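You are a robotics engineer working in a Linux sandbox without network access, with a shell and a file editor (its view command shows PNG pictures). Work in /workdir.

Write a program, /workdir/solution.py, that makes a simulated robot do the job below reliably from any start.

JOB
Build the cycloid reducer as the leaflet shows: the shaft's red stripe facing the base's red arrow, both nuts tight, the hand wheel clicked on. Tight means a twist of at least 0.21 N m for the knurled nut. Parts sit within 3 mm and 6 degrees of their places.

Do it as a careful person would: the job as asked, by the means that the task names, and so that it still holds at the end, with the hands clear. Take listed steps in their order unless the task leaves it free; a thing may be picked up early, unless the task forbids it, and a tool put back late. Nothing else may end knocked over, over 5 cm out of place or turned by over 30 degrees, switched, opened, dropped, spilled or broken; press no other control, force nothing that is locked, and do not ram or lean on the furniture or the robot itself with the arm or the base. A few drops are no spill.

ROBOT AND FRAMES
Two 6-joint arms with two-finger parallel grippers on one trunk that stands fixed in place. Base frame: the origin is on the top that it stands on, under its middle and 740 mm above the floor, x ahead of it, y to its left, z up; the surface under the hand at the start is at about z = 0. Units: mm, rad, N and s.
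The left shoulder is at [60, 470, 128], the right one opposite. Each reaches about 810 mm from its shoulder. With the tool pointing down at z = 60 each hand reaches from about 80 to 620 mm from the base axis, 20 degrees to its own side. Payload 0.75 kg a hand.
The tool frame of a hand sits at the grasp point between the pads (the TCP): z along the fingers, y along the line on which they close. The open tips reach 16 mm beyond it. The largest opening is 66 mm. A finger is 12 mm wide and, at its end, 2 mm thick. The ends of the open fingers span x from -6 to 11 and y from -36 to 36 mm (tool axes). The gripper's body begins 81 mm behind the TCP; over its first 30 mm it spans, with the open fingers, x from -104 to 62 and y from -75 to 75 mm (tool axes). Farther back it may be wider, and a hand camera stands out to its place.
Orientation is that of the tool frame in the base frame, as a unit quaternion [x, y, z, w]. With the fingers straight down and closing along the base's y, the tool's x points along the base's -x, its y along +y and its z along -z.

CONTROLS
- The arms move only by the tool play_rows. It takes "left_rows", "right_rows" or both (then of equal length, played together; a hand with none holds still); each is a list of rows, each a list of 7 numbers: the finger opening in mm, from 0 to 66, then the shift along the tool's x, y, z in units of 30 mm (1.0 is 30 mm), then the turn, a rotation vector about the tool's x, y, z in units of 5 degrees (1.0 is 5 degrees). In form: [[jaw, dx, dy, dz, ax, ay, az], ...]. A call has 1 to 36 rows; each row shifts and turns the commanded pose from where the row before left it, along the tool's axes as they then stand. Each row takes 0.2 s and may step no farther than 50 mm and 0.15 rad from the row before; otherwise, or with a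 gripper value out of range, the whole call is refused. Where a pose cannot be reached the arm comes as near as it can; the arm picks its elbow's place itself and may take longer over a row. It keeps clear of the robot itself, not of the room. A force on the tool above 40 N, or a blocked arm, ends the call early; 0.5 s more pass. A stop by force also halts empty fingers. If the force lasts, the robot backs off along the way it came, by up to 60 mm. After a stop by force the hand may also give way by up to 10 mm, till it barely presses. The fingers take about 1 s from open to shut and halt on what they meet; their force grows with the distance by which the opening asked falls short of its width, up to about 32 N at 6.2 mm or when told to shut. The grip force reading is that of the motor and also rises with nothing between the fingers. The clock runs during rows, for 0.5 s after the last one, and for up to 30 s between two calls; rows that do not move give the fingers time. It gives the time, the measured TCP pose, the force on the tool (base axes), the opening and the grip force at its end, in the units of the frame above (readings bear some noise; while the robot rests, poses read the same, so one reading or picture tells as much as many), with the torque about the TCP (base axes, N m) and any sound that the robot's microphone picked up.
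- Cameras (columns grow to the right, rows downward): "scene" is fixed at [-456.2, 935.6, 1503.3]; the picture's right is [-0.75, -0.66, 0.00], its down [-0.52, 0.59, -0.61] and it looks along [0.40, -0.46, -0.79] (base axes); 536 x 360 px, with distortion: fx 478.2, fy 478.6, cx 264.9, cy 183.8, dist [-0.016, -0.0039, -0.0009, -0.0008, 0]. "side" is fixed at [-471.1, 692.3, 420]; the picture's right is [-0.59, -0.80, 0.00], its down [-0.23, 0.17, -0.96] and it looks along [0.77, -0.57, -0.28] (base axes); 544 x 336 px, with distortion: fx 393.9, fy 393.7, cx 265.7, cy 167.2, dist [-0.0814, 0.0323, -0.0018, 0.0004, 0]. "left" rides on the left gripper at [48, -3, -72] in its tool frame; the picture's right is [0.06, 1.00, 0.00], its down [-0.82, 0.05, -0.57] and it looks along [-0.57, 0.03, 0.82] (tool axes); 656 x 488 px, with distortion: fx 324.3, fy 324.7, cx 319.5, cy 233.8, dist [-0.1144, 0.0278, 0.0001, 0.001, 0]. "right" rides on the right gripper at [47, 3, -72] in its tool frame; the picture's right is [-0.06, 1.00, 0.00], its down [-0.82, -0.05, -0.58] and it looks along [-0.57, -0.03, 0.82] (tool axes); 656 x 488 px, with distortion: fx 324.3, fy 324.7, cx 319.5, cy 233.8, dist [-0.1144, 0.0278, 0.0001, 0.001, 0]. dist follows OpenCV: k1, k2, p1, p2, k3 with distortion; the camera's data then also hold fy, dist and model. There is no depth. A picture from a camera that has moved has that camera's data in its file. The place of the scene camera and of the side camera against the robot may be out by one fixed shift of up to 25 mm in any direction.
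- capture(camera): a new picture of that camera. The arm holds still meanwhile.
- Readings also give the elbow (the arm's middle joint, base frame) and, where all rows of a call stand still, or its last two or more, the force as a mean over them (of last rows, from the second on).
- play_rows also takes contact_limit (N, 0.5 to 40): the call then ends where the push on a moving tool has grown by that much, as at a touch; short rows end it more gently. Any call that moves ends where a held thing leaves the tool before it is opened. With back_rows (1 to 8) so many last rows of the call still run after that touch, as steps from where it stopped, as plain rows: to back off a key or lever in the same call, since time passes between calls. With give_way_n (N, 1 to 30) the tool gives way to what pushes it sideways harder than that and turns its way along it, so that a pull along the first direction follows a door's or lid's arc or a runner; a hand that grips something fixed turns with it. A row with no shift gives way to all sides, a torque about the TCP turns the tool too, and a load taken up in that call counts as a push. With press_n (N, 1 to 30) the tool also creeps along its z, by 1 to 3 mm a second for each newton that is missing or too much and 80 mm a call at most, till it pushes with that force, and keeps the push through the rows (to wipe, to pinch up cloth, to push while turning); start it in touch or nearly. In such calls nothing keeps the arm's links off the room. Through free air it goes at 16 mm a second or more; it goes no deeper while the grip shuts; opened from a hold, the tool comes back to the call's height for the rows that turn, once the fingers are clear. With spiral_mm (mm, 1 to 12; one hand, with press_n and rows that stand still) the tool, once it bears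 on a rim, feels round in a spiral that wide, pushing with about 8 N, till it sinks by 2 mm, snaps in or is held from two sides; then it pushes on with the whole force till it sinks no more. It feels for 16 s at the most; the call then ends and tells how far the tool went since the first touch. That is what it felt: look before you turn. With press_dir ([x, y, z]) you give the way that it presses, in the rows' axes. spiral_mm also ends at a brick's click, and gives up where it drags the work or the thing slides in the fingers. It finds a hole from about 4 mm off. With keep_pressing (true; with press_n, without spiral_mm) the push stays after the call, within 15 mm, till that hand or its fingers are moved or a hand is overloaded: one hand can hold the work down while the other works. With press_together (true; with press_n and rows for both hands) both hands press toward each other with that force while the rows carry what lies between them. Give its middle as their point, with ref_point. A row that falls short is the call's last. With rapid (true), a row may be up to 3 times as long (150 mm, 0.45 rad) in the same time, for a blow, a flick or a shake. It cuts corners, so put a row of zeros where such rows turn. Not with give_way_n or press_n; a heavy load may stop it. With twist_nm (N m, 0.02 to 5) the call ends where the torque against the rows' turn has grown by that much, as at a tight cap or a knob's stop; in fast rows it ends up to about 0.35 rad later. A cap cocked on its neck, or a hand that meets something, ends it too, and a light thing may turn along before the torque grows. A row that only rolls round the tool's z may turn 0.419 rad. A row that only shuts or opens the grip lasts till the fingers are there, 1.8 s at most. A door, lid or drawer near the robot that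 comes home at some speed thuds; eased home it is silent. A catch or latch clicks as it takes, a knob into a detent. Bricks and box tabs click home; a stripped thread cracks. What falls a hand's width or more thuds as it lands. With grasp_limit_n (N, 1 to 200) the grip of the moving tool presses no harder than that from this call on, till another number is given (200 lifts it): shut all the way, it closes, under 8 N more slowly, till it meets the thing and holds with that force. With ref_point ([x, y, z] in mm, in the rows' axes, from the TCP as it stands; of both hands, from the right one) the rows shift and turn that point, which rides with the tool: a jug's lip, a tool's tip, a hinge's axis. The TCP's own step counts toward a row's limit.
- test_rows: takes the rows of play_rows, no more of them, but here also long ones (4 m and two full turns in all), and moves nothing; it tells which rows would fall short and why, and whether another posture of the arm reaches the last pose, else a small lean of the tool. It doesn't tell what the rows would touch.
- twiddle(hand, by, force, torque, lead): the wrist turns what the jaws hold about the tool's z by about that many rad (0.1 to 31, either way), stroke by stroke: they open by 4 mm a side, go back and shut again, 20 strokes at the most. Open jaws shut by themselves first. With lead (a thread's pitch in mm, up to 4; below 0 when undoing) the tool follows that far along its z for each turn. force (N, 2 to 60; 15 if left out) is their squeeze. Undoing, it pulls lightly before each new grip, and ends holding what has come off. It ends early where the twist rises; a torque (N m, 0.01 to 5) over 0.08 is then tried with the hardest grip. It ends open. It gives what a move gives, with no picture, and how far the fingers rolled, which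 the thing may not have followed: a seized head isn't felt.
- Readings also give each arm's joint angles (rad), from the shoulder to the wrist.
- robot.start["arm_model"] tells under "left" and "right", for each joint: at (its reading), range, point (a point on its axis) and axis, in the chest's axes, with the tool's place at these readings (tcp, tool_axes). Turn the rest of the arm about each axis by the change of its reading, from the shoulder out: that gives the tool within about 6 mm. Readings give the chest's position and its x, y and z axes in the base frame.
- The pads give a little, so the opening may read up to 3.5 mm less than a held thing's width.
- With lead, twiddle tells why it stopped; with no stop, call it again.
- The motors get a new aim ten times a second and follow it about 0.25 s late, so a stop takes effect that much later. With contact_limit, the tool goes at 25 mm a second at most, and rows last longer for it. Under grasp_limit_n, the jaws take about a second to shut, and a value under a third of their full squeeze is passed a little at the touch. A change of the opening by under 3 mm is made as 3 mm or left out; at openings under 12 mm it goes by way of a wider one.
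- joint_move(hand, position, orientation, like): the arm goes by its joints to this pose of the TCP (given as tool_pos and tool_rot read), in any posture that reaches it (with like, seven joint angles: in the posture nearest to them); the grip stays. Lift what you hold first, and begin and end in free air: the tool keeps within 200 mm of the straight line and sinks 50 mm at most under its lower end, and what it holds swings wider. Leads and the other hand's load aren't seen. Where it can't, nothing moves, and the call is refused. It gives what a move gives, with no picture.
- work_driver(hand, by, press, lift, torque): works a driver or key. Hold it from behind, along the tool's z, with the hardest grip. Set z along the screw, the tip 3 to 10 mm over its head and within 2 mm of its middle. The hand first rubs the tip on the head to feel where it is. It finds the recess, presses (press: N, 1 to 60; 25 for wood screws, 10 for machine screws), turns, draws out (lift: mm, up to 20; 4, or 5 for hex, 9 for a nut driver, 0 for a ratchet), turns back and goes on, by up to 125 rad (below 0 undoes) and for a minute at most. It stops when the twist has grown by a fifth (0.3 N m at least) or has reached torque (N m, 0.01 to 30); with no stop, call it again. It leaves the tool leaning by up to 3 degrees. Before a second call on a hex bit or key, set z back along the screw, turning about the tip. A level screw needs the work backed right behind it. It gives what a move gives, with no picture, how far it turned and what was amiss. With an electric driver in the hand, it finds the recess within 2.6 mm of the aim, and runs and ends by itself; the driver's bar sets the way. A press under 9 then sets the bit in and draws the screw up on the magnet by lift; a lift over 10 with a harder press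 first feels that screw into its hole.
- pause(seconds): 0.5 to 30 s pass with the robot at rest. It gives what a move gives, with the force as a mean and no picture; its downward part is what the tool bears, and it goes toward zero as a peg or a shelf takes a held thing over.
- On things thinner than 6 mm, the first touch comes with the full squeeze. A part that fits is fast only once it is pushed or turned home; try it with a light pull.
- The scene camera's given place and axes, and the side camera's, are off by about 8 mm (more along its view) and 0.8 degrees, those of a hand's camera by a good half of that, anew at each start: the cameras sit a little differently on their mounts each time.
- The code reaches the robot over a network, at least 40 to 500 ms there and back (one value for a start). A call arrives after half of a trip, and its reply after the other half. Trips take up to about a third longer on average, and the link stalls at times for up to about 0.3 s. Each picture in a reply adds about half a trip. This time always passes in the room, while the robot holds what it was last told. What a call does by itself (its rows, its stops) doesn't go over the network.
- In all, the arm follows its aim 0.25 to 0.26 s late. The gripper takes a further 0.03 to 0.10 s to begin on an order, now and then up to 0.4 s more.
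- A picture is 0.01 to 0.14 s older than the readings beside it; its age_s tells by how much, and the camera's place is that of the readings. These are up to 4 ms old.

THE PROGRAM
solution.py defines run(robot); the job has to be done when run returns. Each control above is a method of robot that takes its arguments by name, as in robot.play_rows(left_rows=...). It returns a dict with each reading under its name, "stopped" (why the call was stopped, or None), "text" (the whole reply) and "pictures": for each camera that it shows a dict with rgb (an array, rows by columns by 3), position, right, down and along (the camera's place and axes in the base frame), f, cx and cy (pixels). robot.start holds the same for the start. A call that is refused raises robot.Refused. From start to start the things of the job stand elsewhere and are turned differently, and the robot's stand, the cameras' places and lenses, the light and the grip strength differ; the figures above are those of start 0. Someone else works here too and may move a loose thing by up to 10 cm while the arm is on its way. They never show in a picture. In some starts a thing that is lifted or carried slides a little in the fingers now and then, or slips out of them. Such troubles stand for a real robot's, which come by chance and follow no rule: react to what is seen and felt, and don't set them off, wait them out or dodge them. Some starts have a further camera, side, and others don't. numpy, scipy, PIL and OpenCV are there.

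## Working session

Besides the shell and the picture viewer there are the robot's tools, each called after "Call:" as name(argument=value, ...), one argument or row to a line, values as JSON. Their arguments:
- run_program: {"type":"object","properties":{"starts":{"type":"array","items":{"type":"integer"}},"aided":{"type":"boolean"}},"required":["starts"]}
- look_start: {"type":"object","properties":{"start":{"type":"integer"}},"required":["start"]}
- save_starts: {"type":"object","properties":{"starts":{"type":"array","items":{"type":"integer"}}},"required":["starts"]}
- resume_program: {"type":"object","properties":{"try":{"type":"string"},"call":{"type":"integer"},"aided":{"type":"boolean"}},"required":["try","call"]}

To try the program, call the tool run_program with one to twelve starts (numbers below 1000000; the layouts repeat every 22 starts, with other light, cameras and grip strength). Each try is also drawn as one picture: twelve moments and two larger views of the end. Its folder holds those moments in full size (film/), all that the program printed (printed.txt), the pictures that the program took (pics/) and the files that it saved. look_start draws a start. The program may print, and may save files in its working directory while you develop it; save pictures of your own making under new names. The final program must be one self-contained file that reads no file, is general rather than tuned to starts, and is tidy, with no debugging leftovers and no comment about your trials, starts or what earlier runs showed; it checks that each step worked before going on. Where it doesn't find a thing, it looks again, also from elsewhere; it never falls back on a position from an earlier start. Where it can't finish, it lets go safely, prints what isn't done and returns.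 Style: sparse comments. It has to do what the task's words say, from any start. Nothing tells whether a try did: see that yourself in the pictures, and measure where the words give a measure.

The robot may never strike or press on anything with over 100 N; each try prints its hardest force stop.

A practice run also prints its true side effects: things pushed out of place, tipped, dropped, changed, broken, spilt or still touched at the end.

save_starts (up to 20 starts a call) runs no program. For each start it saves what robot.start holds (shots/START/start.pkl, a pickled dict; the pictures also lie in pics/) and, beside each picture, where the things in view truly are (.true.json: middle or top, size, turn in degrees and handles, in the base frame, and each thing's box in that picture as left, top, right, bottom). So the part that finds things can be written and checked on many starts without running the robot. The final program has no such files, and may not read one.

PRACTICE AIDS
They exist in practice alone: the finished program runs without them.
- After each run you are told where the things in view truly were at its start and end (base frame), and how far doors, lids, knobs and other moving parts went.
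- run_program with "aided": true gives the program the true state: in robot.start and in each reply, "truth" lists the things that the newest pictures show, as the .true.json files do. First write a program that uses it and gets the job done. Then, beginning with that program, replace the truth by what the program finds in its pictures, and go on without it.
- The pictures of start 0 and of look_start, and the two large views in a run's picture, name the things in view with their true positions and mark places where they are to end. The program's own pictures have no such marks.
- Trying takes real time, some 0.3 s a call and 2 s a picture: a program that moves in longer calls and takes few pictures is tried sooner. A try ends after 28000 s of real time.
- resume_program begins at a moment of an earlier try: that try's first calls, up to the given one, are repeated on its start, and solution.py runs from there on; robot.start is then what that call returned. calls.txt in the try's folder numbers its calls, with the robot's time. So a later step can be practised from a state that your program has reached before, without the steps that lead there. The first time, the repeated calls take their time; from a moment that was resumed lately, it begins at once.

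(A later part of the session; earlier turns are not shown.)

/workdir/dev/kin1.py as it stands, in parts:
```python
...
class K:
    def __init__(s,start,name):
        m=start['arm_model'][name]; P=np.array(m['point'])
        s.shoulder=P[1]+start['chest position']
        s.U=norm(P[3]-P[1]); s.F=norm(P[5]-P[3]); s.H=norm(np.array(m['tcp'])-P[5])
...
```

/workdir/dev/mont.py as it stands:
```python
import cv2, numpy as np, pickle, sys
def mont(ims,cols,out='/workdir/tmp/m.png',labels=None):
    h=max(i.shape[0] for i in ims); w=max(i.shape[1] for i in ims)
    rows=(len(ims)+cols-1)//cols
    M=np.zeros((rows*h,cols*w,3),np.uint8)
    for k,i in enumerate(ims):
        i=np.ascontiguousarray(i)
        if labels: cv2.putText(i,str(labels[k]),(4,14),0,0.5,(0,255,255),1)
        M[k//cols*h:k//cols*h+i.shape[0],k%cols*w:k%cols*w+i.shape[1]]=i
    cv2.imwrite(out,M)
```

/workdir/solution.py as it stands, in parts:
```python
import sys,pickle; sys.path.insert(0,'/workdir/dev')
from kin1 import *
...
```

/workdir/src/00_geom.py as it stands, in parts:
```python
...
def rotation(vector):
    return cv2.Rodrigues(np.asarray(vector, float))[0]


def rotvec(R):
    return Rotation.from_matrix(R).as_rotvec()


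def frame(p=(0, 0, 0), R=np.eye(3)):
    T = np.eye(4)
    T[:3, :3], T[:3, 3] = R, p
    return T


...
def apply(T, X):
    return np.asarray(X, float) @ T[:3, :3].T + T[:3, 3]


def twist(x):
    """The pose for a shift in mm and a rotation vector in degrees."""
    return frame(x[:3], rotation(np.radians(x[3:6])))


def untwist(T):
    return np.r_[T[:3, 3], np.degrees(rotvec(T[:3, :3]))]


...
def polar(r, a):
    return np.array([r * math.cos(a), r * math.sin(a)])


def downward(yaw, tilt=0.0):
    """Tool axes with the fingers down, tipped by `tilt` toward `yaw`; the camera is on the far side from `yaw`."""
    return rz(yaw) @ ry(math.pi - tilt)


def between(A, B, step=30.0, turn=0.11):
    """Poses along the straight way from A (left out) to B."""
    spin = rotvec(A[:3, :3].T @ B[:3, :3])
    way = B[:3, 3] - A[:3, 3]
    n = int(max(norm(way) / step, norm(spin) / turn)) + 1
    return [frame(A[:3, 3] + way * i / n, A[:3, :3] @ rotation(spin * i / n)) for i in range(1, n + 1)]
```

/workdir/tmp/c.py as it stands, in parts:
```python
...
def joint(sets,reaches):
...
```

```bash
cd /workdir; cat > src/10_vision.py <<'EOF'

# ---------------------------------------------------------------- edge models
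# An edge row holds a point, its tangent, a point on the inner side, and +1/-1 if that side is the brighter/darker one.
# A solid row is an upright cylinder: x, y, radius, bottom, top.

NO_EDGES = np.zeros((0, 10))


def ring(r, z, at=(0, 0), n=24, bright=0):
    a = (np.arange(n) + 0.5) * 2 * np.pi / n
    fixed = np.tile([at[0], at[1], z, bright], (n, 1))
    return np.c_[at[0] + r * np.cos(a), at[1] + r * np.sin(a), np.full(n, z), -np.sin(a), np.cos(a), 0 * a, fixed]


def line(a, b, inside, n=10, bright=0):
    a, b = np.array(a, float), np.array(b, float)
    t = (np.arange(n) + 0.5) / n
    return np.c_[a + t[:, None] * (b - a), np.tile(np.r_[(b - a) / norm(b - a), inside, bright], (n, 1))]


def outline(corners, z, n):
    P = np.c_[corners, np.full(len(corners), z)]
    return np.vstack([line(a, b, P.mean(0), n) for a, b in zip(P, np.roll(P, -1, axis=0))])


def flanks(solid, eye):
    x, y, r, z0, z1 = solid
    far = math.hypot(eye[0] - x, eye[1] - y)
    if far < 1.5 * r:
        return NO_EDGES
    toward, half = math.atan2(eye[1] - y, eye[0] - x), math.acos(r / far)
    sides = [polar(r, toward + s * half) + (x, y) for s in (-1, 1)]
    n = int(np.clip((z1 - z0) / 3, 1, 10))
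    return np.vstack([line((*p, z0), (*p, z1), (x, y, (z0 + z1) / 2), n) for p in sides])


def unhidden(X, eye, solids):
    """Which points have a free line of sight to the eye."""
    D = eye - X
    rise = np.where(abs(D[:, 2:]) < 1e-6, 1e-6, D[:, 2:])
    ta, tb = (solids[:, 3] + 0.05 - X[:, 2:]) / rise, (solids[:, 4] - 0.05 - X[:, 2:]) / rise
    t0, t1 = np.clip(np.minimum(ta, tb), 0, 1), np.clip(np.maximum(ta, tb), 0, 1)
    rel = solids[None, :, :2] - X[:, None, :2]
    t = np.clip((rel * D[:, None, :2]).sum(2) / np.maximum((D[:, :2] ** 2).sum(1), 1e-9)[:, None], t0, t1)
    miss = norm(rel - t[:, :, None] * D[:, None, :2], axis=2)
    return ~((t1 > t0) & (miss < solids[:, 2] - 0.3)).any(1)


class Shape:
    """A body of upright cylinders. `turned` ones show rims and flanks, `plain` ones only hide what is behind."""

    def __init__(self, turned=(), marks=(), plain=()):
        self.turned = np.array(turned, float).reshape(-1, 5)
        self.plain = np.array(plain, float).reshape(-1, 5)
        self.solids = np.vstack([self.turned, self.plain])
        self.marks = np.vstack([NO_EDGES, *marks])
        rims = [ring(r, z, (x, y), int(16 + 1.2 * r)) for x, y, r, z0, z1 in self.turned for z in (z0, z1)]
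        self.fixed = np.vstack([self.marks, *rims])

    def edges(self, eye):
        E = np.vstack([self.fixed, *(flanks(solid, eye) for solid in self.turned)])
        return E[unhidden(E[:, :3], eye, self.solids)]

    def plus(self, other, T):
        """This shape with another one standing upright at T."""
        def moved(solids):
            foot = apply(T, solids[:, [0, 1, 3]])
            return np.c_[foot[:, :2], solids[:, 2], foot[:, 2], solids[:, 4] + T[2, 3]]
        E = other.marks
        marks = np.c_[apply(T, E[:, :3]), E[:, 3:6] @ T[:3, :3].T, apply(T, E[:, 6:9]), E[:, 9]]
        return Shape(np.vstack([self.turned, moved(other.turned)]), [self.marks, marks],
                     np.vstack([self.plain, moved(other.plain)]))


class Fingers:
    """The outline of both fingers in the tool frame."""
    CORNERS = np.array([(12.81, 10.97, -5), (7.77, 0.19, 19.92), (8.33, -0.06, 15.96), (-1.2, -0.1, 15.99),
                        (-19.02, 4.87, -32.97)])

    def __init__(self, gap):
        self.sides = [(self.CORNERS + (0, gap / 2, 0)) * (1, s, 1) for s in (-1, 1)]

    def edges(self, eye):
        lines = []
        for back, front, a, b, inner in self.sides:
            inside = (a + back + inner) / 3
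            lines += [line(0.95 * front + 0.05 * back, back, inside, 30, -1),
                      line(0.85 * a + 0.15 * b, 0.9 * b + 0.1 * a, inside, 10, -1),
                      line(0.97 * b + 0.03 * inner, inner, inside, 30, -1)]
        return np.vstack(lines)


# ---------------------------------------------------------------- pictures

class Lens:
    def __init__(self, picture):
        self.f = np.array([picture["f"], picture.get("fy", picture["f"])])
        self.c = np.array([picture["cx"], picture["cy"]])
        self.dist = np.array(picture.get("dist", np.zeros(5)), float)
        h, w = picture["rgb"].shape[:2]
        K = np.array([[self.f[0], 0, self.c[0]], [0, self.f[1], self.c[1]], [0, 0, 1]])
        pixels = np.dstack(np.meshgrid(np.arange(w), np.arange(h))).reshape(-1, 1, 2).astype(np.float32)
        flat = cv2.undistortPointsIter(pixels, K, self.dist, None, None, (cv2.TERM_CRITERIA_COUNT, 12, 0))
        self.rays = np.dstack([flat.reshape(h, w, 2), np.ones((h, w), np.float32)])

    def project(self, X):
        z = np.maximum(X[:, 2], 1)
        x, y = X[:, 0] / z, X[:, 1] / z
        k1, k2, p1, p2, k3 = self.dist
        r2 = np.minimum(x * x + y * y, 2.5)
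        g = 1 + r2 * (k1 + r2 * (k2 + r2 * k3))
        return np.c_[x * g + 2 * p1 * x * y + p2 * (r2 + 2 * x * x),
                     y * g + p1 * (r2 + 2 * y * y) + 2 * p2 * x * y] * self.f + self.c


def camera_pose(picture):
    u, _, v = np.linalg.svd(np.array([picture["right"], picture["down"], picture["along"]]).T)
    return frame(picture["position"], u @ v)


class Fit:
    """A shape's pose as found in a picture; `score` is the share of its edges that are there."""

    def __init__(self, pose, x, score=0.0, count=0):
        self.pose, self.x, self.score, self.count = pose, x, score, count


class View:
    """A hand camera's picture. `tool` and `camera` are the best guesses of where they truly were."""

    def __init__(self, arm, picture):
        self.arm, self.lens, self.rgb, self.gap = arm, arm.lens, picture["rgb"], arm.gap
        self.q = arm.ik(camera_pose(picture) @ inv(arm.listed_mount))
        self.soft = cv2.GaussianBlur(np.sqrt(self.rgb.astype(np.float32) + 4), (0, 0), 0.7)
        self.hidden = np.zeros(self.rgb.shape[:2], np.uint8)

    @property
    def tool(self):
        return self.arm.true_pose(self.q)

    @property
    def camera(self):
        return self.tool @ self.arm.mount

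    def pixels(self, X):
        return self.lens.project(apply(inv(self.camera), X))

    def hide_fingers(self):
        for corners in Fingers(self.gap).sides:
            back, front, a, b, inner = apply(inv(self.arm.mount), corners)
            covered = True
            for p, q in ((back, front), (a, b), (b, inner)):
                normal = np.cross(p, q)
                normal *= np.sign(normal @ (back + a + inner)) / norm(normal)
                covered = covered & (self.lens.rays @ normal.astype(np.float32) > -0.011)
            self.hidden[covered] = 1
        return self

    def silhouette(self, solids, T):
        mask = np.zeros_like(self.hidden)
        for x, y, r, z0, z1 in solids:
            X = apply(inv(self.camera) @ T, np.vstack([ring(r, z, (x, y))[:, :3] for z in (z0, z1)]))
            if X[:, 2].min() > 5:
                hull = cv2.convexHull(np.round(np.clip(self.lens.project(X), -2000, 2000) * 8).astype(np.int32))
                cv2.fillConvexPoly(mask, hull, 1, shift=3)
        return mask

    def hide(self, solids, T):
        self.hidden |= cv2.dilate(self.silhouette(solids, T), np.ones((7, 7), np.uint8))

    def shows(self, uv, margin=3):
        h, w = self.hidden.shape
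        i = np.clip(np.round(uv), 0, (w - 1, h - 1)).astype(int)
        inside = (uv > margin).all(1) & (uv < (w - 1 - margin, h - 1 - margin)).all(1)
        return inside & (self.hidden[i[:, 1], i[:, 0]] == 0)

    def match(self, E, T, reach):
        """For each model edge in sight: the picture's edge near it, the normal and a weight."""
        X = apply(T, E[:, :3])
        uv = self.lens.project(X)
        ok = self.shows(uv) & (X[:, 2] > 20)
        E, uv = E[ok], uv[ok]
        if len(E) < 8:
            return None
        along = self.lens.project(apply(T, E[:, :3] + 0.2 * E[:, 3:6])) - uv
        along /= np.maximum(norm(along, axis=1), 1e-9)[:, None]
        out = np.c_[along[:, 1], -along[:, 0]]
        out *= np.where(((uv - self.lens.project(apply(T, E[:, 6:9]))) * out).sum(1) < 0, -1, 1)[:, None]
        steps = np.arange(-reach - 1.5, reach + 1.51, 0.5)
        profile = 0
        for k in (-1, 0, 1):
            P = (uv[:, None] + steps[None, :, None] * out[:, None] + k * along[:, None]).astype(np.float32)
            profile = profile + cv2.remap(self.soft, P, None, cv2.INTER_LINEAR, borderMode=cv2.BORDER_REPLICATE) / 3
        slope, steps = profile[:, 2:] - profile[:, :-2], steps[1:-1]
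        light = slope.mean(2)
        colour = norm(slope - light[..., None], axis=2)
        m = np.where(E[:, 9:] == 0, np.sqrt(light ** 2 + 2 * colour ** 2), np.maximum(-light * E[:, 9:], 0))
        peak = (m[:, 1:-1] >= m[:, :-2]) & (m[:, 1:-1] > m[:, 2:])
        merit = np.where(peak, m[:, 1:-1], 0) * np.exp(-0.5 * (steps[1:-1] / (0.7 * reach)) ** 2)
        i, j = np.arange(len(E)), merit.argmax(1) + 1
        a, b, c = m[i, j - 1], m[i, j], m[i, j + 1]
        weight = np.where(merit.max(1) > 0, np.clip((b - 0.08) / 0.3, 0, 1), 0)
        offset = np.where(weight > 0, steps[j] + 0.25 * (a - c) / np.minimum(a - 2 * b + c, -1e-6), 0)
        return E[:, :3], uv + offset[:, None] * out, out, weight

    def fit(self, shape, guess, spread, reaches=(6, 4, 3, 2, 2), start=None):
        """Lays a shape's edges on the picture's. `spread` is how far the guess may be off along and about its axes."""
        spread = np.array(spread, float)
        free = np.flatnonzero(spread)
        prior = 1 / spread[free] ** 2
        x = np.zeros(6) if start is None else np.array(start, float)
        seen_from = inv(self.camera) @ guess
        for reach in reaches:
            T = seen_from @ twist(x)
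            found = self.match(shape.edges(inv(T)[:3, 3]), T, reach)
            if found is None:
                return Fit(guess, x)
            X, uv, out, weight = found
            tries = [x, *(x + 0.01 * np.eye(6)[free])]
            r, *others = [((self.lens.project(apply(seen_from @ twist(y), X)) - uv) * out).sum(1) for y in tries]
            J = (np.array(others) - r).T / 0.01
            step = np.zeros(len(free))
            for i in range(6):
                W = weight / (1 + ((r + J @ step) / max(0.6, 0.5 * reach * 0.8 ** i)) ** 2) ** 2
                step = -np.linalg.solve((J.T * W) @ J + np.diag(prior), (J.T * W) @ r + prior * x[free])
            x[free] += step
        good = (weight > 0.3) & (abs(r + J @ step) < 0.8)
        return Fit(guess @ twist(x), x, good.mean(), len(good))

    def search(self, shape, guess, spread, starts, enough, reaches=(10, 7, 4, 3, 2, 2)):
        """The best fit from several starting points."""
        best = Fit(guess, np.zeros(6))
        for start in starts:
            fit = self.fit(shape, guess, spread, reaches, start)
            if fit.score * min(1, fit.count / 40) > best.score * min(1, best.count / 40):
                best = fit
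            if best.score > enough:
                break
        return best

EOF
cat > src/30_arm.py <<'EOF'

# ---------------------------------------------------------------- arms

OPEN = 66.0
JOINT_RANGE = np.array([(-2.9, 2.9), (-1.5, 1.38), (0.3, 2.84), (-2.9, 2.9), (0.3, 2.14), (-2.98, 2.98)])


class Arm:
    """One arm. Poses given to it are true ones: it allows for its reading errors and for the joints' friction."""

    def __init__(self, robot, name):
        self.robot, self.name, self.side = robot, name, 1 if name == "left" else -1
        model = robot.start["arm_model"][name]
        points = np.array(model["point"])
        self.shoulder = points[1] + robot.start["chest position"]
        self.links = norm(np.diff([points[1], points[3], points[5], model["tcp"]], axis=0), axis=1)
        self.errors = np.zeros(10)
        self.drag = np.zeros((2, 6))
        self.read(robot.start)
        self.aim, self.lost, self.jaw = self.q.copy(), True, min(OPEN, self.gap)
        picture = robot.capture(camera=name)["pictures"][name]
        self.lens = Lens(picture)
        self.listed_mount = self.mount = inv(self.fk(self.q)) @ camera_pose(picture)
        self.mount_fits = []

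    def fk(self, q):
        upper = rz(q[0]) @ ry(q[1])
        fore = upper @ ry(q[2])
        hand = fore @ rz(q[3]) @ ry(q[4]) @ rz(q[5])
        return frame(self.shoulder + self.links @ [upper[:, 2], fore[:, 2], hand[:, 2]], hand)

    def ik(self, T):
        upper, fore, hand = self.links
        w = T[:3, 3] - hand * T[:3, 2] - self.shoulder
        elbow = math.acos(np.clip((w @ w - upper ** 2 - fore ** 2) / (2 * upper * fore), -1, 1))
        waist = math.atan2(w[1], w[0])
        shoulder = (math.atan2(math.hypot(w[0], w[1]), w[2])
                    - math.atan2(fore * math.sin(elbow), upper + fore * math.cos(elbow)))
        R = (rz(waist) @ ry(shoulder + elbow)).T @ T[:3, :3]
        return np.array([waist, shoulder, elbow, math.atan2(R[1, 2], R[0, 2]), math.acos(np.clip(R[2, 2], -1, 1)),
                         math.atan2(R[2, 1], -R[2, 0])])

    @staticmethod
    def load(q):
        """Roughly the weight that bears on each joint."""
        pitch = q[1] + q[2]
        down = ry(-pitch)[:, 2] @ rz(q[3])
        hand = ry(pitch) @ rz(q[3]) @ ry(q[4])
        elbow = math.sin(pitch) + 0.25 * hand[0, 2]
        return np.array([0, elbow + 1.4 * math.sin(q[1]), elbow, down[1] * -math.sin(q[4]) * -1, -hand[2, 0], 0])

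    def bend(self, q, errors=None):
        errors = self.errors if errors is None else errors
        return errors[:6] + np.r_[0, errors[6:], 0] * self.load(q)

    def true_pose(self, q, errors=None):
        return self.fk(q + self.bend(q, errors))

    def joints(self, T):
        q = self.ik(T)
        return q - self.bend(q - self.bend(q))

    def slack(self, T):
        """Radians by which the joints keep inside their ranges at this pose."""
        q = self.joints(T)
        return min((q - JOINT_RANGE[:, 0]).min(), (JOINT_RANGE[:, 1] - q).min())

    def read(self, reply):
        self.reply = reply
        turn = Rotation.from_quat(reply[self.name + "_tool_rot"]).as_matrix()
        self.q = self.ik(frame(reply[self.name + "_tool_pos"], turn))
        self.gap = reply[self.name + "_finger_gap"]
        return reply

    @property
    def pose(self):
        return self.true_pose(self.q)

    def look(self):
        return View(self, self.robot.capture(camera=self.name)["pictures"][self.name])

    def lag(self, q):
        """How far each joint trails its aim when it rises (first row) and when it falls."""
        weight = self.load(q)[1]
        middle = np.array([0, 2 + 11 * weight, 6, 0, 0, 0])
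        half = np.array([3, 7 + 6.4 * abs(weight), 8.5, 2.5, 4, 3])
        return np.array([middle - half, middle + half]) / 1000 + self.drag

    def play(self, aims, jaws=None, **options):
        rows, T = [], self.fk(self.aim)
        for aim, jaw in zip(aims, jaws or [self.jaw] * len(aims)):
            for step in between(T, self.fk(aim), 49, 0.145):
                d = untwist(inv(T) @ step)
                rows.append([float(v) for v in (jaw, *d[:3] / 30, *d[3:] / 5)])
                T = step
            self.aim, self.jaw = aim, jaw
        for i in range(0, len(rows), 36):
            reply = self.read(self.robot.play_rows(**{self.name + "_rows": rows[i:i + 36]}, **options))
            if reply["stopped"] or "out of reach" in reply["text"]:
                self.aim, self.lost = self.q - self.lag(self.q).mean(0), True
                return False
        return True

    def resync(self):
        """In free air: makes the commanded pose known again."""
        self.aim = self.q - self.lag(self.q).mean(0)
        T = self.fk(self.aim)
        self.read(self.robot.joint_move(hand=self.name, position=T[:3, 3].tolist(),
                                        orientation=Rotation.from_matrix(T[:3, :3]).as_quat().tolist()))
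        self.lost = False

    def lead(self, goals):
        """Aims that pull the joints through these angles against their friction."""
        aims, at, trail = [], self.q, self.q - self.aim
        for q in goals:
            lag = self.lag(q)
            trail = np.where(q > at + 0.0008, lag[0], np.where(q < at - 0.0008, lag[1], np.clip(trail, *lag)))
            at = np.where(abs(q - at) > 0.0008, q, at)
            aims.append(at - trail)
        return aims

    def follow(self, poses, jaw=None, **options):
        """Moves through the poses and comes to rest; False if the move was cut short."""
        self.jaw = self.jaw if jaw is None else jaw
        goals = [self.joints(T) for T in poses]
        aims = self.lead(goals)
        return self.play(aims + [aims[-1]] * 2 + [goals[-1] - self.lag(goals[-1]).mean(0)], **options)

    def settle(self, goal, point=(0, 0, 16), within=0.35, height=1.0, tries=6):
        """Corrects by the readings till a point of the tool is where `goal` puts it."""
        q = self.joints(goal)
        for _ in range(tries):
            miss = apply(self.pose, point) - apply(goal, point)
            if norm(miss[:2]) < within and abs(miss[2]) < height and norm(untwist(inv(goal) @ self.pose)[3:]) < 0.8:
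                break
            before, error = self.q, q - self.q
            if not self.follow([goal]):
                return False
            pulled = abs(error) > 0.0008
            self.drag[(error < 0).astype(int), np.arange(6)] += pulled * np.clip(0.6 * (self.q - q), -0.004, 0.004)
        return True

    def grip(self, jaw, **options):
        return self.play([self.aim], [jaw], **options)

    def check_mount(self, view):
        """Refines where the camera sits by the fingers' outline."""
        shifts = sorted(itertools.product((-4, 0, 4), (-4, 0, 4), (-8, 0, 8)), key=norm)
        spread = (5, 3, 5, 0.3, 0.3, 0.3)
        starts = [(*s, 0, 0, 0) for s in (shifts[:1] if self.mount_fits else shifts)]
        fit = view.search(Fingers(view.gap), view.tool, spread, starts, 0.9, (14, 10, 6, 4, 3, 2))
        if fit.score > 0.8:
            self.mount_fits.append(untwist(inv(self.listed_mount) @ inv(fit.pose) @ view.camera))
            self.mount = self.listed_mount @ twist(np.median(self.mount_fits, axis=0))

EOF
```

```text
(no output)
```

```bash
cd /workdir; python3 - <<'EOF'
s=open('src/30_arm.py').read()
a=s.index("        pitch = q[1] + q[2]\n"); b=s.index("    def bend")
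s=s[:a]+'''        pitch = q[1] + q[2]
        hand = ry(pitch) @ rz(q[3]) @ ry(q[4])
        elbow = math.sin(pitch) + 0.25 * hand[0, 2]
        return np.array([0, elbow + 1.4 * math.sin(q[1]), elbow, -math.sin(pitch) * hand[1, 2], -hand[2, 0], 0])

'''+s[b:]
open('src/30_arm.py','w').write(s)
EOF
cat > src/20_parts.py <<'EOF'

# ---------------------------------------------------------------- the kit
# The base's frame: the origin lies on the table under the bearing seat, x runs along the studs, the arrow is at -y.

PINS = [polar(50, k * math.pi / 4) for k in range(8)]
STUDS = [np.array([-80.0, 0]), np.array([80.0, 0])]
PLATE = [(99.7, 66), (-99.7, 66), (-99.7, -77.8), (99.7, -77.8)]
THROW = 3.0


class BaseShape(Shape):
    def edges(self, eye):
        sides = []
        for a, b in zip(PLATE, PLATE[1:] + PLATE[:1]):
            faces_eye = (b[0] - a[0]) * (eye[1] - a[1]) < (b[1] - a[1]) * (eye[0] - a[0])
            z = 3.7 if faces_eye else 12
            sides.append(line((*a, z), (*b, z), (0, 0, z), 30))
        E = np.vstack(sides)
        return np.vstack([super().edges(eye), E[unhidden(E[:, :3], eye, self.solids)]])


def bare_base():
    marks = [ring(21, 17.2, n=48, bright=1), ring(15.25, 17.2, n=40, bright=-1)]
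    marks += [line((0, -57, 12), (x, -70, 12), (0, -66, 12), 8) for x in (-7.1, 7.1)]
    marks += [ring(3.35, 86.5, at, 14) for at in STUDS]
    plain = [(*at, 4, 12, 86.5) for at in STUDS]
    for at in PINS:
        marks += [ring(4, 46.6, at, 14, 1), ring(6.15, 30.4, at, 16, 1)]
        plain += [(*at, 4, 30.4, 46.6), (*at, 6.15, 12, 30.4)]
    return BaseShape(marks=marks, plain=plain)


def lobes(z, n=112):
    """The disc's cycloid outline, with a valley toward +x."""
    t = (np.arange(n) + 0.5) * 2 * np.pi / n
    path = 50 * np.exp(1j * t) - THROW * np.exp(8j * t)
    along = 50j * np.exp(1j * t) - 8j * THROW * np.exp(8j * t)
    along /= abs(along)
    path += 7.6j * along
    return np.c_[path.real, path.imag, np.full(n, z), along.real, along.imag, 0 * t, np.tile((0, 0, z, 0), (n, 1))]


class Kind:
    """A sort of part, upright with its foot at z = 0. The fingers close on `width`, their tips at height `grip`."""

    def __init__(self, name, count, colour, height, radius, width, grip, shape, symmetry=0):
        self.name, self.count, self.colour, self.height, self.radius = name, count, colour, height, radius
        self.width, self.grip, self.shape, self.symmetry = width, grip, shape, symmetry


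BEARING = Kind("bearing", 1, "blue", 18, 15, 30, 9,
               Shape([(0, 0, 15, 1, 17)], [ring(6.15, 17), ring(8.8, 18), ring(12.6, 18, n=32)]))
SHAFT = Kind("shaft", 1, "grey", 88, 19, 12, 62,
             Shape([(0, 0, 6, 1, 17), (0, 0, 19, 17, 19.5), (0, -THROW, 9.8, 19.5, 41), (0, 0, 6, 41, 87)]), 1)
ROLLER = Kind("roller", 8, "yellow", 18, 7, 14, 5, Shape([(0, 0, 7, 1, 17)], [ring(4.25, 17, n=16)]))
BUSH = Kind("bush", 1, "grey", 24, 14, 28, 11, Shape([(0, 0, 14, 0.5, 23.5)], [ring(10.4, 22.7, n=28)]))
DISC = Kind("disc", 1, "red", 24, 46, 36, 13,
            Shape([(0, 0, 18, 10, 23.3)], [lobes(0.5), lobes(9.7), ring(14.2, 23.3, n=32)], [(0, 0, 40.5, 0.5, 9.7)]), 7)
TUBE = Kind("tube", 2, "blue", 48, 9, 18, 33, Shape([(0, 0, 9, 0.7, 47.3)], [ring(4.35, 47.3, n=16)]))
BAR = Kind("bar", 1, "grey", 10, 96, 36, 2.5,
           Shape(marks=[outline([(94, 18), (-94, 18), (-94, -18), (94, -18)], 10, 24), ring(9.5, 10, n=32),
                        *(ring(4.5, 10, at, 20) for at in STUDS)],
                 plain=[(x, 0, 18, 0, 10) for x in range(-76, 77, 19)]), 2)
GUIDE = Kind("guide", 1, "yellow", 22, 14, 28, 12.5,
             Shape([(0, 0, 9.1, 0.7, 10), (0, 0, 14, 10.3, 21.3)], [ring(6.3, 21.3, n=20)]))
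NUT = Kind("nut", 2, "black", 11, 13, 26, 3, Shape([(0, 0, 13, 0.7, 10.5)], [ring(3.75, 10.5, n=16)]))
WHEEL = Kind("wheel", 1, "green", 28, 17, 34, 17, Shape([(0, 0, 9, 0.5, 14), (0, 0, 17, 14, 25)], [ring(14, 28, n=32)]))
KINDS = (BEARING, SHAFT, ROLLER, BUSH, DISC, TUBE, BAR, GUIDE, NUT, WHEEL)

EOF
cat > dev/core.py <<'EOF'
import glob,pickle,sys,time
for _f in sorted(glob.glob('/workdir/src/*.py')): exec(compile(open(_f).read(),_f,'exec'))
np.set_printoptions(precision=2,suppress=True,linewidth=200)
sys.path.insert(0,'/workdir/dev')
from mont import mont
class Rec:
    """records calls"""
    def __init__(s,robot): s.robot=robot; s.start=robot.start; s.Refused=robot.Refused; s.log=[]; s.tag=''
    def __getattr__(s,name):
        def call(**kw):
            r=getattr(s.robot,name)(**kw)
            s.log.append(dict(name=name,kw=kw,r=r,tag=s.tag)); return r
        return call
    def save(s,**extra): pickle.dump(dict(start=s.start,log=s.log,**extra),open('log.pkl','wb'))
class Still:
    """offline stand-in"""
    def __init__(s,start): s.start=start
    def capture(s,camera): return s.start
def draw(view,shape,T,k=2,box=None,im=None,col=(0,255,0)):
    if im is None: im=cv2.resize((255*(view.rgb[:,:,::-1]/255.)**0.7).astype(np.uint8),None,fx=k,fy=k,interpolation=cv2.INTER_CUBIC)
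    E=shape.edges((inv(T)@view.camera)[:3,3]); uv=view.pixels(apply(T,E[:,:3])); ok=view.shows(uv)
    for p in uv[ok]: cv2.circle(im,tuple(np.round(((p+.5)*k-.5)*8).astype(int)),7,col,-1,cv2.LINE_AA,3)
    if box is not None:
        h,w=view.hidden.shape; c=np.clip(uv[ok].mean(0) if ok.any() else uv.mean(0),box/2,[w-box/2,h-box/2]); x0,y0=((c-box/2)*k).astype(int)
        im=im[y0:y0+int(box*k),x0:x0+int(box*k)]
    return im
EOF
cat > tmp/f.py <<'EOF'
exec(open('/workdir/dev/core.py').read())
Ms=pickle.load(open('tmp/mounts.pkl','rb')); print(list(Ms)[:10])
ims=[]
for s in range(22):
    d=pickle.load(open(f'shots/{s}/start.pkl','rb'))
    for h in('left','right'):
        t=time.time(); a=Arm(Still(d),h); v=a.look(); t1=time.time(); a.check_mount(v)
        ref=[m for k,m in Ms.items() if k[0] in(s,str(s),f's{s}') and k[1]==h]
        print(s,h,round(t1-t,2),round(time.time()-t1,2),a.mount_fits,[untwist(inv(m)@a.mount) for m in ref])
        if s in(0,1,2):
            v.hide_fingers(); im=v.rgb[:,:,::-1].copy(); im[v.hidden>0]//=2; im[v.hidden>0]+=np.uint8([0,0,80]); ims.append(im)
mont(ims,3)
EOF
python3 tmp/f.py
```

```text
[(12, 'left'), (12, 'right'), (19, 'left'), (19, 'right'), (2, 'left'), (2, 'right'), (0, 'left'), (0, 'right'), (1, 'left'), (1, 'right')]
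0 left 0.07 0.01 [array([ 1.27,  1.3 , -4.61, -0.02,  0.16,  0.1 ])] [array([ 0.02,  0.01,  0.  ,  0.  , -0.01, -0.  ])]
0 right 0.07 0.02 [array([-1.51,  1.79,  0.15,  0.3 , -0.37, -0.15])] [array([-0.05, -0.03,  0.01, -0.02,  0.03,  0.  ])]
1 left 0.07 0.01 [array([-3.35, -1.51,  8.37, -0.2 ,  0.17, -0.17])] [array([-0.01, -0.03,  0.15,  0.  ,  0.01,  0.  ])]
1 right 0.06 0.01 [array([ 3.31, -5.3 ,  0.09,  0.24, -0.35, -0.68])] [array([-0.07, -0.18,  0.2 , -0.1 ,  0.04,  0.02])]
2 left 0.06 0.06 [array([ 0.68,  5.22,  8.35,  0.25,  0.26, -0.27])] [array([ 0.12, -0.15,  0.05, -0.11, -0.09,  0.01])]
2 right 0.06 0.01 [array([-2.62,  1.47, -6.14, -0.15, -0.03,  0.27])] [array([-0.01,  0.06, -0.1 ,  0.01,  0.02, -0.03])]
3 left 0.06 0.01 [array([ 2.86, -0.69, -1.36,  0.14,  0.31,  0.31])] [array([ 0.04, -0.02,  0.01, -0.01, -0.02, -0.  ])]
3 right 0.06 0.01 [array([-0.55, -4.44,  5.58, -0.28, -0.33, -0.03])] [array([-0.03, -0.01,  0.01, -0.  ,  0.02,  0.  ])]
4 left 0.06 0.01 [array([-0.47, -0.91,  0.41, -0.22,  0.14, -0.01])] [array([-0.  ,  0.01, -0.15, -0.01, -0.  ,  0.  ])]
4 right 0.06 0.01 [array([ 1.71,  2.4 ,  4.75,  0.12,  0.04, -0.12])] [array([ 0.01,  0.02, -0.15, -0.01, -0.  ,  0.  ])]
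5 left 0.06 0.02 [array([-2.22, -0.41, -8.65, -0.02,  0.03, -0.25])] [array([-0.03,  0.01, -0.15, -0.01,  0.01,  0.  ])]
5 right 0.06 0.02 [array([ 0.36, -2.95, -8.  ,  0.04, -0.06, -0.18])] [array([ 0.  , -0.02, -0.15, -0.03,  0.  ,  0.  ])]
6 left 0.06 0.09 [array([ 3.86,  0.27, 14.55,  0.1 , -0.13, -0.43])] [array([-0.01, -0.02,  0.03, -0.01,  0.  ,  0.01])]
6 right 0.06 0.04 [array([-4.43, -0.36,  7.54,  0.27, -0.32,  0.32])] [array([-0.03, -0.02,  0.01, -0.01,  0.02,  0.  ])]
7 left 0.06 0.01 [array([-0.8 , -0.28, -1.27, -0.28,  0.15,  0.16])] [array([-0.  ,  0.02,  0.01,  0.01,  0.  ,  0.  ])]
7 right 0.06 0.01 [array([-3.38,  1.39,  1.59,  0.11, -0.1 , -0.29])] [array([-0.03, -0.  ,  0.01, -0.  ,  0.02,  0.  ])]
8 left 0.06 0.01 [array([-2.45,  2.96,  3.7 ,  0.13,  0.29, -0.35])] [array([-0.  ,  0.01,  0.01,  0.01,  0.  , -0.  ])]
8 right 0.06 0.01 [array([ 2.97, -1.02, -7.76,  0.14, -0.13, -0.19])] [array([-0.02, -0.05,  0.04, -0.02,  0.  ,  0.  ])]
9 left 0.06 0.29 [] [array([-1.03, -0.81, -5.12,  0.27, -0.14, -0.02])]
9 right 0.06 0.01 [array([ 0.94, -0.39, -0.35, -0.03, -0.18, -0.34])] [array([ 0.02, -0.05,  0.18, -0.01, -0.01,  0.  ])]
10 left 0.06 0.08 [array([ 4.89, -1.31,  6.41, -0.11,  0.49,  0.18])] [array([ 0.09,  0.02,  0.02,  0.01, -0.06, -0.  ])]
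10 right 0.06 0.01 [array([ 1.56, -2.7 ,  0.71, -0.32, -0.2 ,  0.2 ])] [array([-0.02, -0.01,  0.01, -0.01,  0.01, -0.  ])]
11 left 0.06 0.01 [array([ 1.81,  1.2 , -6.37, -0.17,  0.58, -0.05])] [array([ 0.19,  0.16, -0.12,  0.08, -0.09, -0.01])]
11 right 0.06 0.27 [array([-3.75,  1.25, 12.22,  0.02, -0.37,  0.29])] [array([-0.03,  0.04, -0.13,  0.01,  0.02, -0.  ])]
12 left 0.06 0.01 [array([-2.64,  1.82,  4.95, -0.24, -0.31, -0.61])] [array([-0.13, -0.04,  0.04, -0.03,  0.07,  0.03])]
12 right 0.06 0.01 [array([ 4.85, -0.72, -3.29, -0.18,  0.03, -0.44])] [array([ 0.01, -0.08,  0.  , -0.06,  0.  , -0.02])]
13 left 0.06 0.01 [array([-3.87,  4.24, -4.67,  0.2 ,  0.06,  0.23])] [array([-0.05, -0.01,  0.17,  0.02,  0.03,  0.  ])]
13 right 0.06 0.05 [array([-3.57,  4.79, -1.31, -0.04,  0.  , -0.03])] [array([-0.04,  0.  ,  0.17,  0.03,  0.02, -0.  ])]
14 left 0.06 0.03 [array([ 4.82,  1.05, -3.11,  0.01,  0.45,  0.12])] [array([ 0.1 ,  0.  ,  0.17,  0.02, -0.06, -0.01])]
14 right 0.06 0.01 [array([-1.64, -3.48, -1.2 ,  0.35, -0.09, -0.16])] [array([-0.04, -0.1 ,  0.21, -0.04,  0.03,  0.01])]
15 left 0.06 0.01 [array([-2.07, -1.75, -3.79,  0.1 ,  0.18,  0.3 ])] [array([-0.  , -0.02,  0.01, -0.01, -0.  , -0.  ])]
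15 right 0.06 0.01 [array([-2.58,  2.98, -2.47,  0.21, -0.12,  0.21])] [array([-0.02,  0.01,  0.01,  0.01,  0.01, -0.  ])]
16 left 0.06 0.06 [array([-1.82,  9.63, -1.75,  0.04,  0.04, -0.34])] [array([0.  , 0.04, 0.17, 0.05, 0.  , 0.  ])]
16 right 0.06 0.02 [array([-1.34, -8.45,  5.72, -0.03, -0.54, -0.31])] [array([-0.04, -0.08,  0.18, -0.04,  0.03,  0.  ])]
17 left 0.07 0.01 [array([-0.63,  1.2 ,  3.  , -0.06,  0.53, -0.66])] [array([ 0.02,  0.02,  0.  ,  0.01, -0.01,  0.  ])]
17 right 0.06 0.02 [array([  0.82,   1.71, -15.51,   0.04,  -0.22,  -0.01])] [array([-0.02, -0.  ,  0.02, -0.  ,  0.01,  0.  ])]
18 left 0.06 0.02 [array([ 2.34, -0.13, -9.65, -0.13, -0.06, -0.23])] [array([ 0.03, -0.02,  0.18,  0.01, -0.01,  0.  ])]
18 right 0.06 0.01 [array([ 0.9 , -5.14,  4.11, -0.08,  0.08,  0.65])] [array([ 0.  , -0.06,  0.17, -0.02, -0.  , -0.  ])]
19 left 0.06 0.05 [array([-3.54, -3.23, -6.16, -0.06,  0.08, -0.26])] [array([ 0.21, -0.1 ,  0.03, -0.07, -0.11,  0.06])]
19 right 0.06 0.1 [array([-3.35,  5.38,  3.66, -0.31, -0.27, -0.57])] [array([-0.27,  0.22, -0.  ,  0.11,  0.18,  0.02])]
20 left 0.06 0.04 [array([-4.7 , -2.81, -0.86, -0.14,  0.01, -0.37])] [array([-0.03, -0.04,  0.18, -0.01,  0.02, -0.  ])]
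20 right 0.06 0.01 [array([  0.18,   0.22, -11.06,   0.17,  -0.09,  -0.12])] [array([-0.01, -0.06,  0.21, -0.01,  0.01,  0.01])]
21 left 0.06 0.01 [array([ 4.28, -2.4 ,  6.07, -0.16,  0.51, -0.25])] [array([ 0.04, -0.04,  0.18, -0.01, -0.03, -0.  ])]
21 right 0.06 0.01 [array([ 3.99, -3.07,  4.83, -0.1 ,  0.19,  0.24])] [array([ 0.03, -0.04,  0.18, -0.01, -0.02, -0.  ])]
```

View /workdir/tmp/m.png

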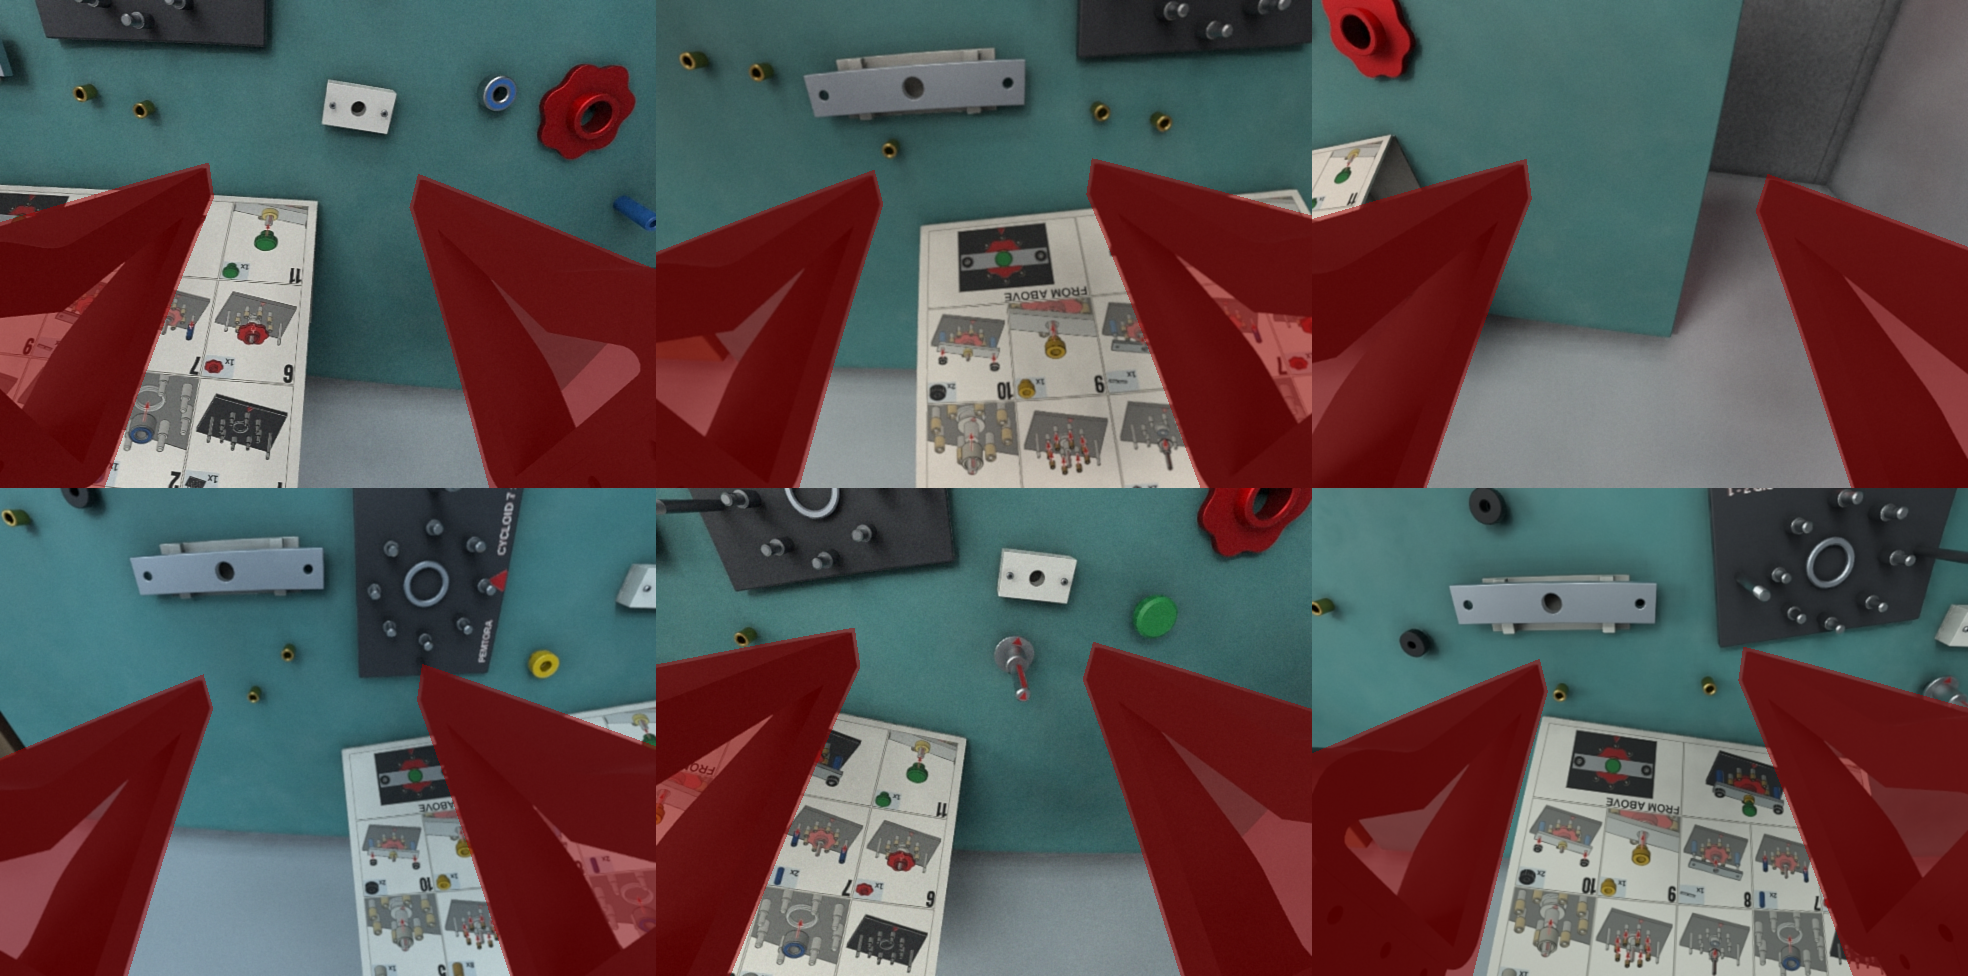

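```bash
cd /workdir; python3 - <<'EOF'
s=open('src/30_arm.py').read()
s=s.replace('''        picture = robot.capture(camera=name)["pictures"][name]
''','''        picture = robot.start["pictures"][name]
''')
s=s.replace('''        self.mount_fits = []

''','''        self.mount_fits = []
        self.check_mount(View(self, picture))

''',1)
s=s.replace('''    def lag(self, q):''','''    def eased(self, T):
        """The pose, tipped outward about the TCP as far as the arm needs to reach it."""
        out = T[:2, 3] - self.shoulder[:2]
        tip = rotation(np.array([out[1], -out[0], 0]) / norm(out) * 0.02)
        for _ in range(45):
            q = self.joints(T)
            if q[2] > JOINT_RANGE[2, 0] and q[4] < JOINT_RANGE[4, 1]:
                break
            T = frame(T[:3, 3], tip @ T[:3, :3])
        return T

    def arc(self, A, B):
        """Poses from A to B on a swing about the waist, the wrist rolling the way that its range allows."""
        def spun(T, waist, roll):
            return frame(self.shoulder, rz(waist)) @ frame(-self.shoulder) @ T @ frame(R=rz(roll))
        a, b = self.ik(A)[[0, 5]], self.ik(B)[[0, 5]]
        A0, B0 = spun(A, *-a), spun(B, *-b)
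        spin = rotvec(A0[:3, :3].T @ B0[:3, :3])
        radius = max(norm(T[:2, 3] - self.shoulder[:2]) for T in (A, B))
        length = math.hypot(norm(B0[:3, 3] - A0[:3, 3]), radius * (b[0] - a[0]))
        n = int(max(length / 38, (norm(spin) + abs(b[0] - a[0] - b[1] + a[1])) / 0.125, abs(b[1] - a[1]) / 0.2)) + 1
        poses = []
        for t in np.r_[(np.arange(n) + 0.4) / n, 1 - 0.15 / n, 1]:
            T = frame(A0[:3, 3] + t * (B0[:3, 3] - A0[:3, 3]), A0[:3, :3] @ rotation(t * spin))
            poses.append(self.eased(spun(T, *(a + t * (b - a)))))
        return poses

    def lag(self, q):''')
open('src/30_arm.py','w').write(s)
EOF
cat > solution.py <<'EOF'
exec(open('/workdir/dev/core.py').read())
SURVEY=[(270,130,280,-90,-25),(170,260,280,-100,-20),(370,280,280,-80,-25),(300,500,280,-90,-25),(300,430,280,60,-25)]
def run(robot):
    robot=Rec(robot); A=[Arm(robot,h) for h in('left','right')]
    def park(a): a.follow(a.arc(a.pose,frame([*(a.shoulder[:2]+polar(230,a.side*.4)),250],downward(a.side*.4))),66)
    for a in A: a.resync()
    park(A[1])
    for a in A:
        for x,y,z,yaw,tilt in SURVEY:
            T=frame([x,a.side*y,z],downward(np.radians(a.side*yaw),np.radians(tilt)))
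            if not a.follow(a.arc(a.pose,T),66): print('short',a.name,x,y,a.reply['text'][:200]); a.resync()
            a.look()
        park(a)
    robot.save()
EOF
```

```text
(no output)
```

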